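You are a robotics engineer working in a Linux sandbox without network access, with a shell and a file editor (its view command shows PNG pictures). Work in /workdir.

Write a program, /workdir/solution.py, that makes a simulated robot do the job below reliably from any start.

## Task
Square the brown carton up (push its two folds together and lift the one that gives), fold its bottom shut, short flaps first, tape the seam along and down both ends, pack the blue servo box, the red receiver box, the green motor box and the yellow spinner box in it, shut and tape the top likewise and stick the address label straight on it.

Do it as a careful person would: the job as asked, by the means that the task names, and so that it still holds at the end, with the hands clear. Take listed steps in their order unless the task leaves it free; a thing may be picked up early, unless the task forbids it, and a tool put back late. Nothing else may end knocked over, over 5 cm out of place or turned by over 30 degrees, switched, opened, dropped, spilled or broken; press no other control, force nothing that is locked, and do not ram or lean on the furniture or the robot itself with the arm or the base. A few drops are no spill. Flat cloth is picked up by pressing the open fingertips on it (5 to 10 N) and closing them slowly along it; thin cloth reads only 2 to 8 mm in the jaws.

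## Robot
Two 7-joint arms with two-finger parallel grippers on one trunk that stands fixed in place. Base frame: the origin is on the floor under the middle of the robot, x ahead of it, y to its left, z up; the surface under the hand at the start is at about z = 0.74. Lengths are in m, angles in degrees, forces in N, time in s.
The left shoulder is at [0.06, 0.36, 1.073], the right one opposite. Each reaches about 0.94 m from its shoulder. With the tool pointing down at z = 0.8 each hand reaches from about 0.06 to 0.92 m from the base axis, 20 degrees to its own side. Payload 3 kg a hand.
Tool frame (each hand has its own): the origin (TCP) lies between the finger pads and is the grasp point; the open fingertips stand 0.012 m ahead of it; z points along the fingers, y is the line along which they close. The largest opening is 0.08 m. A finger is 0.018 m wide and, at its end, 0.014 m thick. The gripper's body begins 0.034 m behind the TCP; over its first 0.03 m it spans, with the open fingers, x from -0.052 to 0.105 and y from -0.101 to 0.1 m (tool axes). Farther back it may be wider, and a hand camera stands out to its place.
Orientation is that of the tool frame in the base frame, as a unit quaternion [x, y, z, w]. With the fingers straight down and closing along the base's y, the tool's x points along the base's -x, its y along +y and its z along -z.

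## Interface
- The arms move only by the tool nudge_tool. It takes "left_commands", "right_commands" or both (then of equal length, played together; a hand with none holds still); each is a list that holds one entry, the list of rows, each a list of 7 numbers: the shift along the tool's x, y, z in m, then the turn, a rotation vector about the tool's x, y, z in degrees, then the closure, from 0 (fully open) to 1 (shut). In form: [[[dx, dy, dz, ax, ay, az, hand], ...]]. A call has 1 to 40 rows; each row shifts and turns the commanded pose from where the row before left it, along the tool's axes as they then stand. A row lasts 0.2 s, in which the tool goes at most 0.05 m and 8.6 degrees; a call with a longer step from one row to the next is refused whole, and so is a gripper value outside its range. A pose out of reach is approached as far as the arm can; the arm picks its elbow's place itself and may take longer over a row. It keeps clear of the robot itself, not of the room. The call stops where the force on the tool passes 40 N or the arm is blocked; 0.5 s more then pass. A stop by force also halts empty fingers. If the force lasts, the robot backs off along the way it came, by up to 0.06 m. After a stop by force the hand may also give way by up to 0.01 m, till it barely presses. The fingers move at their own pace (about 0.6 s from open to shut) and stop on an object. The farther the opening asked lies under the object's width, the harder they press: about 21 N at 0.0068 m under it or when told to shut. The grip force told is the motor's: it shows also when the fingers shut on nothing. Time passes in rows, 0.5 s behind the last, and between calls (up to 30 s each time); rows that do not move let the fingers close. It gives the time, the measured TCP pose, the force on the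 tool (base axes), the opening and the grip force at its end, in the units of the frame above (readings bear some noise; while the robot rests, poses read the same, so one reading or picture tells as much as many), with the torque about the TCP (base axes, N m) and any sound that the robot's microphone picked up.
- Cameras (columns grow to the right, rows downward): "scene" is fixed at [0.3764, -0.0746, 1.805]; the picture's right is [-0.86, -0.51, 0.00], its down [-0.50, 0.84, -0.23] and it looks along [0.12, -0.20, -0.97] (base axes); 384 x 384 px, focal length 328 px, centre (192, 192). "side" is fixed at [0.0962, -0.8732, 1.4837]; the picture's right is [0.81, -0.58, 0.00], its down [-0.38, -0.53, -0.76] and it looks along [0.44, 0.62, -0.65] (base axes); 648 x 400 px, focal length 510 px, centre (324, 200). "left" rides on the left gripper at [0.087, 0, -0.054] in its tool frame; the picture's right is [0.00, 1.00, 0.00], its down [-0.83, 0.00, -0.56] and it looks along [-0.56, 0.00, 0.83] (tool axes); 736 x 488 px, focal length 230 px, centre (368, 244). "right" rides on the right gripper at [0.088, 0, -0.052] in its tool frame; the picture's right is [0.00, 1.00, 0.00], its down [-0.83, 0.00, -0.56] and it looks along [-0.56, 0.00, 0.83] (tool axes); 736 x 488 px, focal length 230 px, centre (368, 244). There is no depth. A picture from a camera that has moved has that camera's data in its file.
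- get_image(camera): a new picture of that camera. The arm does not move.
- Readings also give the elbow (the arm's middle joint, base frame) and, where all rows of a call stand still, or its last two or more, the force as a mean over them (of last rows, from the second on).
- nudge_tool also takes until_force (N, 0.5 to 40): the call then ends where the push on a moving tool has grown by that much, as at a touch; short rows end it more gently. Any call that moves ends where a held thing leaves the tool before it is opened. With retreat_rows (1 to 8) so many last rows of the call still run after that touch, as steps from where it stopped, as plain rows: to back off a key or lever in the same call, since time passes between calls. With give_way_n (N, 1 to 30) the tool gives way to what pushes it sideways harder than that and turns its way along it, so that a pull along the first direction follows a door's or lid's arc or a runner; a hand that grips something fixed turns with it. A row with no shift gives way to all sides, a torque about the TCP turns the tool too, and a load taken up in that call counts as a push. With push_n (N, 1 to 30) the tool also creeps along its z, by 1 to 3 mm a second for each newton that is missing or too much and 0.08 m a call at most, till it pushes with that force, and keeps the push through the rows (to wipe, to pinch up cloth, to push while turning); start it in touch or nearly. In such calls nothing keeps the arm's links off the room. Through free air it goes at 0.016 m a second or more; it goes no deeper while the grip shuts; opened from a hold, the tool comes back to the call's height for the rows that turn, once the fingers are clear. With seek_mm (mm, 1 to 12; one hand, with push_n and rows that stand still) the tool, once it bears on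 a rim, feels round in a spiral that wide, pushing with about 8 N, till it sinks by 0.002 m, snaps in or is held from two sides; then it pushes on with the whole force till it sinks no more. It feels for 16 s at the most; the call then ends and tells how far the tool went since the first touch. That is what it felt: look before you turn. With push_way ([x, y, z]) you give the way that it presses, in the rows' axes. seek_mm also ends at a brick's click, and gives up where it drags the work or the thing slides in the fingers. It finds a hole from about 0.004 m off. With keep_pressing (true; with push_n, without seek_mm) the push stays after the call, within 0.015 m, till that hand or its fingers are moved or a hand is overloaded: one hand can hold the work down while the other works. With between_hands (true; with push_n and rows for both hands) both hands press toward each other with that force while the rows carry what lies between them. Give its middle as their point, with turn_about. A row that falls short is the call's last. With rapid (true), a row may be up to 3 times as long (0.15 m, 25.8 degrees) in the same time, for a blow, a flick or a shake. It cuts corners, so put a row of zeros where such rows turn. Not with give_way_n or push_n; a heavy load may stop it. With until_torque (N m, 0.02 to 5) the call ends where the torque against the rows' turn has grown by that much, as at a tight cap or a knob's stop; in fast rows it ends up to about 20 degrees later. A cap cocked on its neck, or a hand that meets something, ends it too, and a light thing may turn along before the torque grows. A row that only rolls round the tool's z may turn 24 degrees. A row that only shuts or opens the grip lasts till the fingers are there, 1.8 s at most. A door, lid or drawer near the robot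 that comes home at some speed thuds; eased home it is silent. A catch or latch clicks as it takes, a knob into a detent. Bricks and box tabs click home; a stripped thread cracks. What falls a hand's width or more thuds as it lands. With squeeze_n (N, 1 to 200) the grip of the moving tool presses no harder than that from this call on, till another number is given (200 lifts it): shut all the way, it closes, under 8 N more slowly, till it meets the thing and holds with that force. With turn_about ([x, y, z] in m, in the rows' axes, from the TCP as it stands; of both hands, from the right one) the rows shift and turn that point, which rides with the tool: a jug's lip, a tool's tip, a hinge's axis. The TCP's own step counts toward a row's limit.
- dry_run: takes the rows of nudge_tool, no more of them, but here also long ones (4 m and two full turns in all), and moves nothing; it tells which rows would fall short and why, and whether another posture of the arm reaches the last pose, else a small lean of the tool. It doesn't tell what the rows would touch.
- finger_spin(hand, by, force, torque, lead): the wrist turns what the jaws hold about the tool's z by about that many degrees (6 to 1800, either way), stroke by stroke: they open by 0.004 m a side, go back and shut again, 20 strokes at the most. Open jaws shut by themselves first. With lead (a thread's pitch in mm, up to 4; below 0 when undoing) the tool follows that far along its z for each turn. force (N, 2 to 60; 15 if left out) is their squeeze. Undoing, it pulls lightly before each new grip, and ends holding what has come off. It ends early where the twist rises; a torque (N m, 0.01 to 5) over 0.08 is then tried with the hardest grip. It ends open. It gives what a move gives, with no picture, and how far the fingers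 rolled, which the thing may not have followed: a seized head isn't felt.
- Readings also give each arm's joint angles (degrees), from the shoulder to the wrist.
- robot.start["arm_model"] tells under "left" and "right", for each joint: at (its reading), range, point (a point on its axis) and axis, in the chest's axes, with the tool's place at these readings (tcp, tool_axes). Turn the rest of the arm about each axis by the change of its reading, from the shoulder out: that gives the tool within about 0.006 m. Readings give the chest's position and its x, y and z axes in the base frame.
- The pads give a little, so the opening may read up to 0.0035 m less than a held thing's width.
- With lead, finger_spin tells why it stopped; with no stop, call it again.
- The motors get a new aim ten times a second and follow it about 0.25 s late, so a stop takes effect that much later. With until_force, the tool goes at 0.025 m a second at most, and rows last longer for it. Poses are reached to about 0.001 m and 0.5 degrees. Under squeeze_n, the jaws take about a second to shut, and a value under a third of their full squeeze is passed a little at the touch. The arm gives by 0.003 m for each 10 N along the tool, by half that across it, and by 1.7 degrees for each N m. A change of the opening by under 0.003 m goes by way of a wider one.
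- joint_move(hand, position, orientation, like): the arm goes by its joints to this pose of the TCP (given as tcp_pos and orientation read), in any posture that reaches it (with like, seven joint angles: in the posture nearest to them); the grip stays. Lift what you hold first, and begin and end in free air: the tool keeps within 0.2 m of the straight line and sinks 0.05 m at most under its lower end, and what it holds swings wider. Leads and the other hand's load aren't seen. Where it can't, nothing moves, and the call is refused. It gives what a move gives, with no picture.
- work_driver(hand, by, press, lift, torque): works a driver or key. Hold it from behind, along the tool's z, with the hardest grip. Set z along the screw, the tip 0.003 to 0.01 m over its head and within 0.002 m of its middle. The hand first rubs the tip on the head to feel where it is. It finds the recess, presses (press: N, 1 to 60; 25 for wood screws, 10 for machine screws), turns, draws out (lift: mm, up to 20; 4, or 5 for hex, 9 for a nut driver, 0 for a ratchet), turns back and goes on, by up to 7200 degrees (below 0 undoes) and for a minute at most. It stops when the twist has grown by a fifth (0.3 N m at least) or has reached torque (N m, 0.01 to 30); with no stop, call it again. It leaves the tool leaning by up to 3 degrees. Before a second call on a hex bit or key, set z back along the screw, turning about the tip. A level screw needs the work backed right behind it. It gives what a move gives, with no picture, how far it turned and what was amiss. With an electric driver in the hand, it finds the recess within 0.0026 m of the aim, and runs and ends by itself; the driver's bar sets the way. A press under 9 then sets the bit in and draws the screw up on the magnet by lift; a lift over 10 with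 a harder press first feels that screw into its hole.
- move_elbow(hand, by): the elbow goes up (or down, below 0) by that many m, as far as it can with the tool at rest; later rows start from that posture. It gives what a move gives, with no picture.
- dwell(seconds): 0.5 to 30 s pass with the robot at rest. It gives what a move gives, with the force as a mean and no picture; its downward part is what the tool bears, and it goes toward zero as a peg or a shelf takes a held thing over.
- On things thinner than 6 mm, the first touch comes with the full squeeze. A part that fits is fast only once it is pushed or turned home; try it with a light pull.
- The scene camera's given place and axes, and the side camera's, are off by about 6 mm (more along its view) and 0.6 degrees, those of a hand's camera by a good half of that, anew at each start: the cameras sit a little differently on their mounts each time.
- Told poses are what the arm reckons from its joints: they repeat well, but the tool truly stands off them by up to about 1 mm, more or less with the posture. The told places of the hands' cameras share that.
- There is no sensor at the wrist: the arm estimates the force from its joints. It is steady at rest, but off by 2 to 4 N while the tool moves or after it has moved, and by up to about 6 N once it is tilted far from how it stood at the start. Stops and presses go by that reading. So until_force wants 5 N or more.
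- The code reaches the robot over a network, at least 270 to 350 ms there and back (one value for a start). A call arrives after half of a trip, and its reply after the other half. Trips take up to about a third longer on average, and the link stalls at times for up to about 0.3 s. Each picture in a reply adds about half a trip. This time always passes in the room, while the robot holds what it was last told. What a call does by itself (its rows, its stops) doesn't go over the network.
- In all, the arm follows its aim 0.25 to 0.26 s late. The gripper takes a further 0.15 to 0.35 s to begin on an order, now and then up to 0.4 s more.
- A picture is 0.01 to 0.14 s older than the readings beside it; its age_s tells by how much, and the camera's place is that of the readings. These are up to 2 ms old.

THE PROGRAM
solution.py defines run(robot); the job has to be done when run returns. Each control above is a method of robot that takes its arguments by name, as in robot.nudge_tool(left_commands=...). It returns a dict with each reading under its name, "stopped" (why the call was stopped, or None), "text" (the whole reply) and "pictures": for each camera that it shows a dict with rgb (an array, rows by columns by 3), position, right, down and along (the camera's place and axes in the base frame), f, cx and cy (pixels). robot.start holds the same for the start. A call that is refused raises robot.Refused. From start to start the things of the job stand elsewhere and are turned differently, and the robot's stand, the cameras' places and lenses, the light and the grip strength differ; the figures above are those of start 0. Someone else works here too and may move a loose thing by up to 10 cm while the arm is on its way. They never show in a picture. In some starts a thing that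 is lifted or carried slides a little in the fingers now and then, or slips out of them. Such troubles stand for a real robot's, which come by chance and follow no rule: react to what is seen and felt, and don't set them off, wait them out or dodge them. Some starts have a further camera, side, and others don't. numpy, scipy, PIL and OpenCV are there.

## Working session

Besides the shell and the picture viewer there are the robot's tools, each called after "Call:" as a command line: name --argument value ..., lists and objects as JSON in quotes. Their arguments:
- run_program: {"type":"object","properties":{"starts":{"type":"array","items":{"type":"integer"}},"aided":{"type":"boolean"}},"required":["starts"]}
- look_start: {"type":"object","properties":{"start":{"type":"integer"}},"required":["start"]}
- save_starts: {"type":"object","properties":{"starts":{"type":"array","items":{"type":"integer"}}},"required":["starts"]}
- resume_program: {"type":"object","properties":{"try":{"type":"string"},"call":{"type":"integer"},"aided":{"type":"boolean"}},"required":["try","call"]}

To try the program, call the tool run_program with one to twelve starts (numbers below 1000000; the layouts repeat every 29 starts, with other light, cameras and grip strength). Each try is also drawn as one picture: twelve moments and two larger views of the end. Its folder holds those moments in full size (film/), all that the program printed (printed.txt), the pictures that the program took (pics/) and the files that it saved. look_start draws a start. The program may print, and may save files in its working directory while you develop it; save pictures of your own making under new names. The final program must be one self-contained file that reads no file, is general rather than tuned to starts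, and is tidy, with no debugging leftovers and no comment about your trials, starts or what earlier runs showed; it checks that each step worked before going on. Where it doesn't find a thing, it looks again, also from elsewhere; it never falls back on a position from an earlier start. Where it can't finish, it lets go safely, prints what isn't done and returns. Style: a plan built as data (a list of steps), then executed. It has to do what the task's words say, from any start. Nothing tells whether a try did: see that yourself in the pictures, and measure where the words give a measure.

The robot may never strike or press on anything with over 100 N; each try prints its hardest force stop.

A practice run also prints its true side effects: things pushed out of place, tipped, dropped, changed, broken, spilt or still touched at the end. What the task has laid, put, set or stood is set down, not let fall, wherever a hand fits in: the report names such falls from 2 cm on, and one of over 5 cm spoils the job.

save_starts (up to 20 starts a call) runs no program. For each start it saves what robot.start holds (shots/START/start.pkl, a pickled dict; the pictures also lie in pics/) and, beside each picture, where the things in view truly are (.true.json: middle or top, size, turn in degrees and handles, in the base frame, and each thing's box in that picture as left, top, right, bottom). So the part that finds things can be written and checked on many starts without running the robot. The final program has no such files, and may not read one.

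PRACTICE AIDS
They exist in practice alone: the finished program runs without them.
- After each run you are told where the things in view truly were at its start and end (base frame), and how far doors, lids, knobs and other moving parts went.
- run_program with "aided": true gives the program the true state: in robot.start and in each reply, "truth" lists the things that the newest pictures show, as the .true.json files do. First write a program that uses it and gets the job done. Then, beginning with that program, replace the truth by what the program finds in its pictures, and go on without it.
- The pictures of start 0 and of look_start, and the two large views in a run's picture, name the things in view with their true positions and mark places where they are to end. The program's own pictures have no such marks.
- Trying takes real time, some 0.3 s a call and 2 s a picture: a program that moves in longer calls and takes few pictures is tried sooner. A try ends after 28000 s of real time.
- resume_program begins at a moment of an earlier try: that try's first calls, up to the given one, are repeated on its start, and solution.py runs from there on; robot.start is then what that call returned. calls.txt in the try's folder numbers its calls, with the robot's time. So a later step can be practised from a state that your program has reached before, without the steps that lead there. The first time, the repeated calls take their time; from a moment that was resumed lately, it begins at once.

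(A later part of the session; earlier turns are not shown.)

```bash
cd /workdir; cat src/p3*.py src/p7*.py; cat dev/wrap.py
```

```text
# ---------------------------------------------------------------- the hands' poses at their work

def fingertip(point, push, R):
    """The pose at which the shut fingertips just touch, at the point, a face that they push."""
    across = np.abs(R.T @ push)
    return point - 0.012 * R[:, 2] - push * (0.008 * across[0] + 0.014 * across[1]), R


def on_flat(up):
    """Flat carton: the open right fingertips on its middle."""
    return vec(0, -0.075, TABLE + 0.02 + up), DOWN


def backstop(angle, inward, up=0.0):
    """Lying carton: the left fingertips just over the table, against the left fold. They lean back as the wall rises."""
    tilt, clear = np.interp(angle, (30, 60), (6, 28)), np.interp(angle, (20, 60), (0.0008, 0.004))
    R = lean(-Y, tilt, Y)
    return vec(0, 0.105 - inward, TABLE + clear + 0.019 * sin(tilt) + up) + R @ vec(0.0095, 0, -0.012), R


def in_fold(angle, inward, up=0.0):
    """Lying carton: the lower fingertip of the open right hand in the crease of the right fold."""
    R = lean(Y, 20, -X)
    return vec(0, inward - 0.105 - 0.15 * cos(angle), TABLE + 0.0042 + 0.15 * sin(angle) + up) - R @ vec(0, -0.04, 0.012), R


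def astride(angle, up):
    """Lying carton: that finger against the right wall, and the other one on the top, or so far over it."""
    depth = 0.08 * sin(20) - up
    return in_fold(angle, depth * min(cos(angle) / sin(angle), 0.36) - 0.004, 0.0038 - depth)


def clamp(z, half, dip, roll, x=0.0):
    """Both hands' fingertips toward each other along y. Roll 0: the cameras toward the robot; 90: up."""
    return [fingertip(vec(x, 0, z) - push * half, push, turn(np.cross(Z, push), dip) @ frame(push, turn(Y, roll) @ -X))
            for push in (-Y, Y)]


def on_flap(middle, inward, angle, radius, R, folding=True, gap=0.0):
    """Upright carton: shut fingers against an upper flap, which stands at 0 and is shut at 90 degrees."""
    half, rise = (LENGTH, SHORT_HINGE) if inward[0] else (WIDTH, HEIGHT)
    along = Z * cos(angle) + inward * sin(angle)
    face = (Z * sin(angle) - inward * cos(angle)) * (1 if folding else -1)
    hinge = Z * (middle + rise) - inward * half + face * (CARD + gap)
    p, _ = fingertip(hinge + along * radius, -face, R)
    edge = R.T @ (hinge + along * FLAP - p)
    if edge[2] < 0.012:
        flank = unit(R.T @ -face * (1, 1, 0) + 1e-9)
        p = p - R @ flank * max(0.0, 0.008 * abs(flank[0]) + 0.014 * abs(flank[1]) - edge @ flank)
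    return p, R


def on_short_flaps(angle, up=0.0):
    """Bottom up, the length across the robot: one finger of each open hand on a short flap."""
    poses = []
    for inward in (-X, X):
        R = lean(inward, 18, Y)
        along, face = Z * cos(angle) + inward * sin(angle), Z * sin(angle) - inward * cos(angle)
        point = Z * (ON_FLAPS + SHORT_HINGE + up) - inward * LENGTH + along * np.interp(angle, (0, 90), (0.06, 0.04))
        sideways = R[:, 1] * np.sign(R[:, 1] @ inward)
        poses.append((point + face * (CARD + 0.007 * abs(sideways @ face)) - 0.012 * R[:, 2] - 0.047 * sideways, R))
    return poses


def pinching(up):
    """Bottom up, the length across the robot: the right fingers astride the near long flap."""
    return vec(0, WIDTH, ON_FLAPS + TUBE - 0.0175 + up), DOWN


def on_long_flaps(middle, angle, gap=0.0):
    radius, tilt = np.interp(angle, (0, 60), (0.06, 0.045)), np.interp(angle, (-60, -40), (50, 30))
    return [on_flap(middle, inward, angle, radius, lean(inward, tilt, -inward), gap=gap) for inward in (-Y, Y)]


def in_long_flaps(angle, gap=0.0):
    radius, tilt = np.interp(angle, (-125, -60), (0.045, 0.06)), np.interp(angle, (-125, -60), (10, 25))
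    return [on_flap(ON_BOTTOM, inward, angle, radius, lean(inward, tilt, -inward), False, gap) for inward in (-Y, Y)]


def on_short_flap(inward, angle, folding=True, gap=0.0):
    """Top up: the right fingers against one short flap."""
    radius = np.interp(angle, (0, 90), (0.058, 0.04))
    return on_flap(ON_BOTTOM, inward, angle, radius, lean(Y, 8, -Y), folding, gap)


def on_rim(up):
    """Top up: the left fingers on the left wall, holding the carton down."""
    return fingertip(vec(0, WIDTH, ON_BOTTOM + HEIGHT + CARD + up), -Z, lean(-Y, 35, Y))


def over_seam(top, up):
    """The open left fingers, one on each long flap, near the robot's end."""
    return fingertip(vec(-0.058, 0, top + up), -Z, turn(Z, -40) @ turn(Y, -30) @ DOWN)


def beside_seam(top, up, out=0.0):
    return fingertip(vec(0, 0.058 + out, top + up), -Z, lean(-Y, 50, Y))


def taping(x, z, pitch):
    """The right hand with the gun's roller at (x, z) over the seam; the handle rises at the pitch."""
    axes = frame(-Y, vec(cos(pitch), 0, -sin(pitch)))
    return vec(x, 0, z) + axes @ (GUN_GRASP + Z * GRASP_OFFSET), axes @ DOWN


HANDOVER = vec(0.52, -0.07, 1.08)


def hanging_gun(backward, away=0.0):
    """The right hand on the handle of the gun, which hangs nose down; its camera is up at 0 and down at 180."""
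    return HANDOVER - Y * (GRASP_OFFSET + away), frame(Y, turn(Y, -backward) @ Z)


def on_hanging_gun(twist, up=0.0):
    """The left hand on the end of that handle."""
    return HANDOVER + Z * (0.096 + up), turn(Z, twist) @ DOWN


def at_ends(top):
    """The left camera on the carton's near end, the right one on its far end."""
    return [facing(x, y, top + 0.11, top - 0.04) for x, y in ((-0.22, 0.03), (0.22, -0.03))]


def at_held_label():
    return facing(-0.16, 0.24, LABEL_END[2] + 0.26, LABEL_END[2])


def standing_on(corners, R, box):
    """The hand's pose at which a held box, with these corners in the tool's frame, stands at a box's place."""
    turned = corners @ R.T
    return vec(*box.site[:2] - turned[:, :2].mean(axis=0), box.base - turned[:, 2].min()), R


def at_label(ahead=0.0, up=0.0):
    """The right hand with the label's free end between its fingers, one over and one under it."""
    R = frame(X - Z, -Y)
    return vec(0.014 - LABEL[0] / 2 + ahead, 0, LABEL_Z + up) - 0.012 * R[:, 2], R


LABEL_END = vec(-0.056, 0.035, ON_BOTTOM + HEIGHT + CARD)
HELD_LABEL = block((-LABEL[1] / 2, 0, 0), (LABEL[1] / 2, 0, LABEL[0]))[[0, 1, 4, 5]] @ turn(X, -10).T


def laying(angle, pitch=40):
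    """The right hand with the label's free end on the carton, the label rising at the angle."""
    return LABEL_END + 0.1136 * vec(cos(angle), 0, sin(angle)), frame(vec(-cos(pitch), 0, -sin(pitch)), Y)


def on_label(along, up):
    return fingertip(LABEL_END + vec(along, 0.015, up), -Z, turn(Z, -70) @ turn(Y, -45) @ DOWN)

ATTEMPTS = 7


def attempt(robot, name, action, *arguments):
    """Tells whether the action went through."""
    try:
        action(*arguments)
        return True
    except (Trouble, robot.Refused, ValueError) as trouble:
        print(f"While trying to {name}: {trouble}")
        return False


def run(robot):
    job, index, settled, setbacks = Job(robot), 0, True, [0] * len(PLAN)
    while index < len(PLAN) and max(setbacks) < ATTEMPTS:
        step = PLAN[index]
        if not settled:
            settled = attempt(robot, "find the things again", job.recover)
            setbacks[index] += not settled
        elif attempt(robot, step.name, step.action, job, *step.arguments):
            index += 1
        else:
            setbacks[index] += 1
            index, settled = index - step.back, False
    if index < len(PLAN):
        attempt(robot, "let go", job.let_go)
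        print("Not done: " + "; ".join(step.name for step in PLAN[index:]))
    else:
        print("The carton is packed, taped and labelled.")


# ================================================================ development wrapper
import pickle, sys, os, time, json
CONF = json.loads('@CONF@')
LOG = open('log.txt', 'w', buffering=1)
def log(*a): print(*a, file=LOG)
def mm(v, k=1000, d=0): return ",".join(f"{x*k:.{d}f}" for x in v)
def thing(T, name): return next((t for t in T or [] if t['name'] == name), None)

SEEN = {}
def brief(T):
    out = ''
    for s, key in brief_all(T):
        if SEEN.get(key) != s.replace('-0 ', '0 '): out += s
        SEEN[key] = s.replace('-0 ', '0 ')
    return out

def brief_all(T):
    for t in sorted(T or [], key=lambda t: t['name']):
        n = t['name']; s = ''
        if n == 'brown carton': s += f"C[{mm(t['centre'])} y{t['yaw']:.0f} t{t['tilt']}] "
        elif n.startswith('brown carton') and 'now' in t:
            w = n.split()[2:]; s += w[0][0].upper() + w[1][0] + f"={t['now']:.0f} "
        elif 'centre' in t and (n.endswith(' box') or 'gun' in n or 'label' in n):
            s += f"{'gun' if 'gun' in n else n[:3]}[{mm(t['centre'])} y{t.get('yaw', 0):.0f} t{t.get('tilt')}] "
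        yield s, n

class Spy:
    def __init__(self, robot):
        self.robot, self.start, self.Refused, self.n, self.truth, self.last = robot, robot.start, robot.Refused, 0, robot.start.get('truth'), robot.start
        self.shots, self.peak = [], 0
    def __getattr__(self, name):
        def call(**k):
            self.n += 1
            r = getattr(self.robot, name)(**k)
            self.truth = r.get('truth', self.truth)
            who = next((f.f_code.co_name + ':' + str(f.f_lineno) for f in frames() if isinstance(f.f_locals.get('self'), Job) and f.f_code.co_name not in ('reach', 'carry', 'look_from', 'park', 'lay')), '')
            s = f"[{self.n}] {name[:5]} {who}"
            if name == 'get_image':
                self.shots.append(dict(n=self.n, hand=k['camera'], shot=r['pictures'][k['camera']], who=who, truth=r.get('truth'), reading={a: b for a, b in self.last.items() if a not in ('pictures', 'truth', 'arm_model', 'text')}))
            elif 'clock' in r:
                self.last = r
                s += f" t{r['clock']:.0f}"
                for h in HANDS:
                    if name != 'nudge_tool' or h + '_commands' in k:
                        s += f" |{h[0].upper()} {mm(r[h+'_tcp_pos'])} F{mm(r[h+'_contact_force'],1)} w{r[h+'_width']*1000:.1f} q{mm(r[h+'_joint angles'],1)}"
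                    self.peak = max(self.peak, np.linalg.norm(r[h + '_contact_force']))
                if r['stopped']: s += ' STOP ' + str(r['stopped'])
                s += ''.join(' <' + l + '>' for l in r['text'].split('\n') if 'heard' in l or 'out of reach' in l)
            t = brief(r.get('truth'))
            if t or name != 'get_image': log(s + (' ## ' + t if t else ''))
            return r
        return call

def frames():
    f = sys._getframe(1)
    while f: yield f; f = f.f_back

def true_carton(T, like):
    f = thing(T, 'brown carton')
    if not f: return None
    if like.middle is None:
        w = thing(T, 'brown carton left wall') or thing(T, 'brown carton right wall')
        b = thing(T, 'brown carton back wall')
        angle = w['now'] if w and 'left' in w['name'] else 180 - b['now'] if b else like.angles[0]
        return Carton((*f['centre'][:2], wrap(f['yaw'] + 90)), None, [angle])
    other = thing(T, 'brown carton back wall') or thing(T, 'brown carton inside')
    if not other: return None
    a = turn(Z, f['yaw']) @ Y
    c = (vec(*f['centre']) + other['centre']) / 2 if 'centre' in other else vec(*f['centre']) + a * np.sign(a @ (vec(*other['top']) - f['centre'])) * WIDTH
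    site = vec(c[0], c[1], like.site[2] + wrap(f['yaw'] - like.site[2], 180))
    angles = like.angles.copy()
    for t in T:
        if t['name'].startswith('brown carton') and t['name'].endswith('flap') and t['pivot'][2] > c[2]:
            d = turn(Z, site[2]).T @ (vec(*t['pivot']) - c)
            angles[int(d[0] > 0) if abs(d[0]) > abs(d[1]) else 2 + int(d[1] > 0)] = t['now']
    return Carton(site, like.middle, angles)

def pack_obj(o):
    if isinstance(o, (Carton, Box, Gun, Feeder, Bench)): return ('@', type(o).__name__, {k: pack_obj(v) for k, v in vars(o).items()})
    return {k: pack_obj(v) for k, v in o.items()} if isinstance(o, dict) else o
def unpack_obj(o):
    if isinstance(o, tuple) and len(o) == 3 and isinstance(o[0], str) and o[0] == '@':
        x = object.__new__(globals()[o[1]]); vars(x).update({k: unpack_obj(v) for k, v in o[2].items()}); return x
    return {k: unpack_obj(v) for k, v in o.items()} if isinstance(o, dict) else o

def dump_state(job):
    return dict(n=job.arms.robot.n, opening=job.arms.opening, aim=job.arms.aim, mounts=job.eyes.mounts, casts=job.eyes.casts,
                job=pack_obj({k: v for k, v in vars(job).items() if k not in ('arms', 'eyes', 'stages', 'put_down', 'crease_heights')}))

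def load_state(job, S):
    job.arms.robot.n = S['n']; job.arms.opening, job.arms.aim = S['opening'], S['aim']
    job.eyes.mounts, job.eyes.casts = S['mounts'], S['casts']
    if 'job' in S:
        vars(job).update(unpack_obj(S['job'])); vars(job.bench).setdefault('misses', []); g = job.bench.gun; job.bench.gun = g if hasattr(g, 'lie') else Gun(g.site); return
    job.carton = Carton(**S['carton']); b = S['bench']
    job.bench = Bench(b['front'], b['mat'], b['leaflet']); job.bench.gun = Gun(b['gun']); job.bench.feeder = Feeder(b['feeder'])
    job.bench.boxes = {k: Box(**v) for k, v in b['boxes'].items()}; job.sites = S['rest']['sites']
    job.packed = {k: Box((0, 0, 0), BOXES[k]) for k in S['rest']['packed']}

_see, _stock, _seek, _fit, _cover, _attempt = Job.see_carton, Job.take_stock, Carton.seek, fit, tape_cover, attempt
def fit(*a, **k):
    v, q = _fit(*a, **k); f = sys._getframe(1)
    if f.f_code.co_name == 'slide_of': log(f"   SLIDE {a[1]} {mm(v[:2],1000,1)} {v[2]:.1f} q{q:.2f}")
    elif isinstance(f.f_locals.get('self'), Job) or sys._getframe(2).f_code.co_name in ('confirm_carton', 'take_label', 'press_label'):
        log(f"   FIT {a[1]} {mm(v[:2])} {v[2]:.1f} q{q:.2f} d {mm(v[:2]-a[3][:2])} {v[2]-a[3][2]:.1f}")
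    return v, q
def seek(self, *a, **k):
    c, q = _seek(self, *a, **k); seek.q = q; return c, q
def tape_cover(*a):
    r = _cover(*a); log('   TAPE', np.round(r, 2)); return r
def see(job):
    spy, belief = job.arms.robot, pickle.loads(pickle.dumps(vars(job.carton)))
    try: return _see(job)
    finally:
        c = job.carton; t = true_carton(spy.truth, c)
        spy.shots[-1]['belief'] = belief; spy.shots[-1]['true'] = t and dict(vars(t))
        s = f"   SEE {mm(c.site[:2])} y{c.site[2]:.1f} a{mm(c.angles,1)} sk{c.skew:.0f} q{getattr(seek, 'q', 0):.2f}"
        if t:
            e = c.site - t.site; s += f" err {mm(e[:2],1000,1)} y{e[2]:.1f} true {mm(t.angles,1)}" + (' BAD' if np.abs(e * (1, 1, 0.0015)).max() > 0.0035 else '')
        log(s)
def stock(job):
    _stock(job); b = job.bench; f = lambda v: f"{mm(v[:2])},{v[2]:.0f}"
    log(f"   STOCK front {b.front:.3f} mat {b.mat:.3f} leaflet {b.leaflet:.3f} carton {f(job.carton.site)} gun {f(b.gun.site)} {np.round(b.gun.lie,3)} feeder {f(b.feeder.site)}",
        *(f"{k}{'*' * (k in job.packed)} {f(v.site)} h{v.size[2]*1000:.0f} z{v.base*1000:.0f}" for k, v in {**b.boxes, **job.packed}.items()))
Job.see_carton, Job.take_stock, Carton.seek = see, stock, seek
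PLAN[0] = PLAN[0]._replace(action=stock)
ATTEMPTS = CONF.get('attempts', ATTEMPTS)
_run, _Job = run, Job

def run(robot):
    global attempt, Job, PLAN
    spy = Spy(robot); job = _Job(spy); first = CONF.get('step', 0); names = [s.name for s in PLAN]
    if CONF.get('resume'):
        states = [pickle.load(open(f"/workdir/runs/{r}/state{CONF.get('state', first)}.pkl", 'rb')) for r in CONF['resume'].split(',')]
        load_state(job, min(states, key=lambda S: sum(np.linalg.norm(S['aim'][h][0] - job.arms.pose(h)[0]) for h in HANDS)))
    PLAN = [s._replace(back=min(s.back, i)) for i, s in enumerate(PLAN[first:CONF.get('last', 99) + 1])]
    def attempt(robot, name, action, *arguments):
        index = names.index(name) if name in names else 99
        if index < 99 and not os.path.exists(f'state{index}.pkl'): pickle.dump(dump_state(job), open(f'state{index}.pkl', 'wb'))
        log(f"==== {index} {name} after call {spy.n} cpu {time.process_time():.0f}"); spy.peak = 0
        def logged(*a):
            try: action(*a)
            except Exception as e: log('   TROUBLE', repr(e)[:150]); raise
        ok = _attempt(robot, name, logged, *arguments)
        log(f"   peak {spy.peak:.0f}", {k: np.round(v, 3).tolist() for k, v in job.sites.items()} if index == 1 else '')
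        return ok
    _Job.__new__ = lambda *a: job; _Job.__init__ = lambda *a: None
    try: _run(spy)
    finally:
        pickle.dump(dump_state(job), open(f'state{first + len(PLAN)}.pkl', 'wb'))
        for s in spy.shots:
            ok, png = cv2.imencode('.png', np.asarray(s['shot']['rgb'], np.uint8), [cv2.IMWRITE_PNG_COMPRESSION, 1]); s['shot'] = {**s['shot'], 'rgb': png}
        pickle.dump(dict(shots=spy.shots, mounts=job.eyes.mounts, casts=job.eyes.casts), open('shots.pkl', 'wb'))
```

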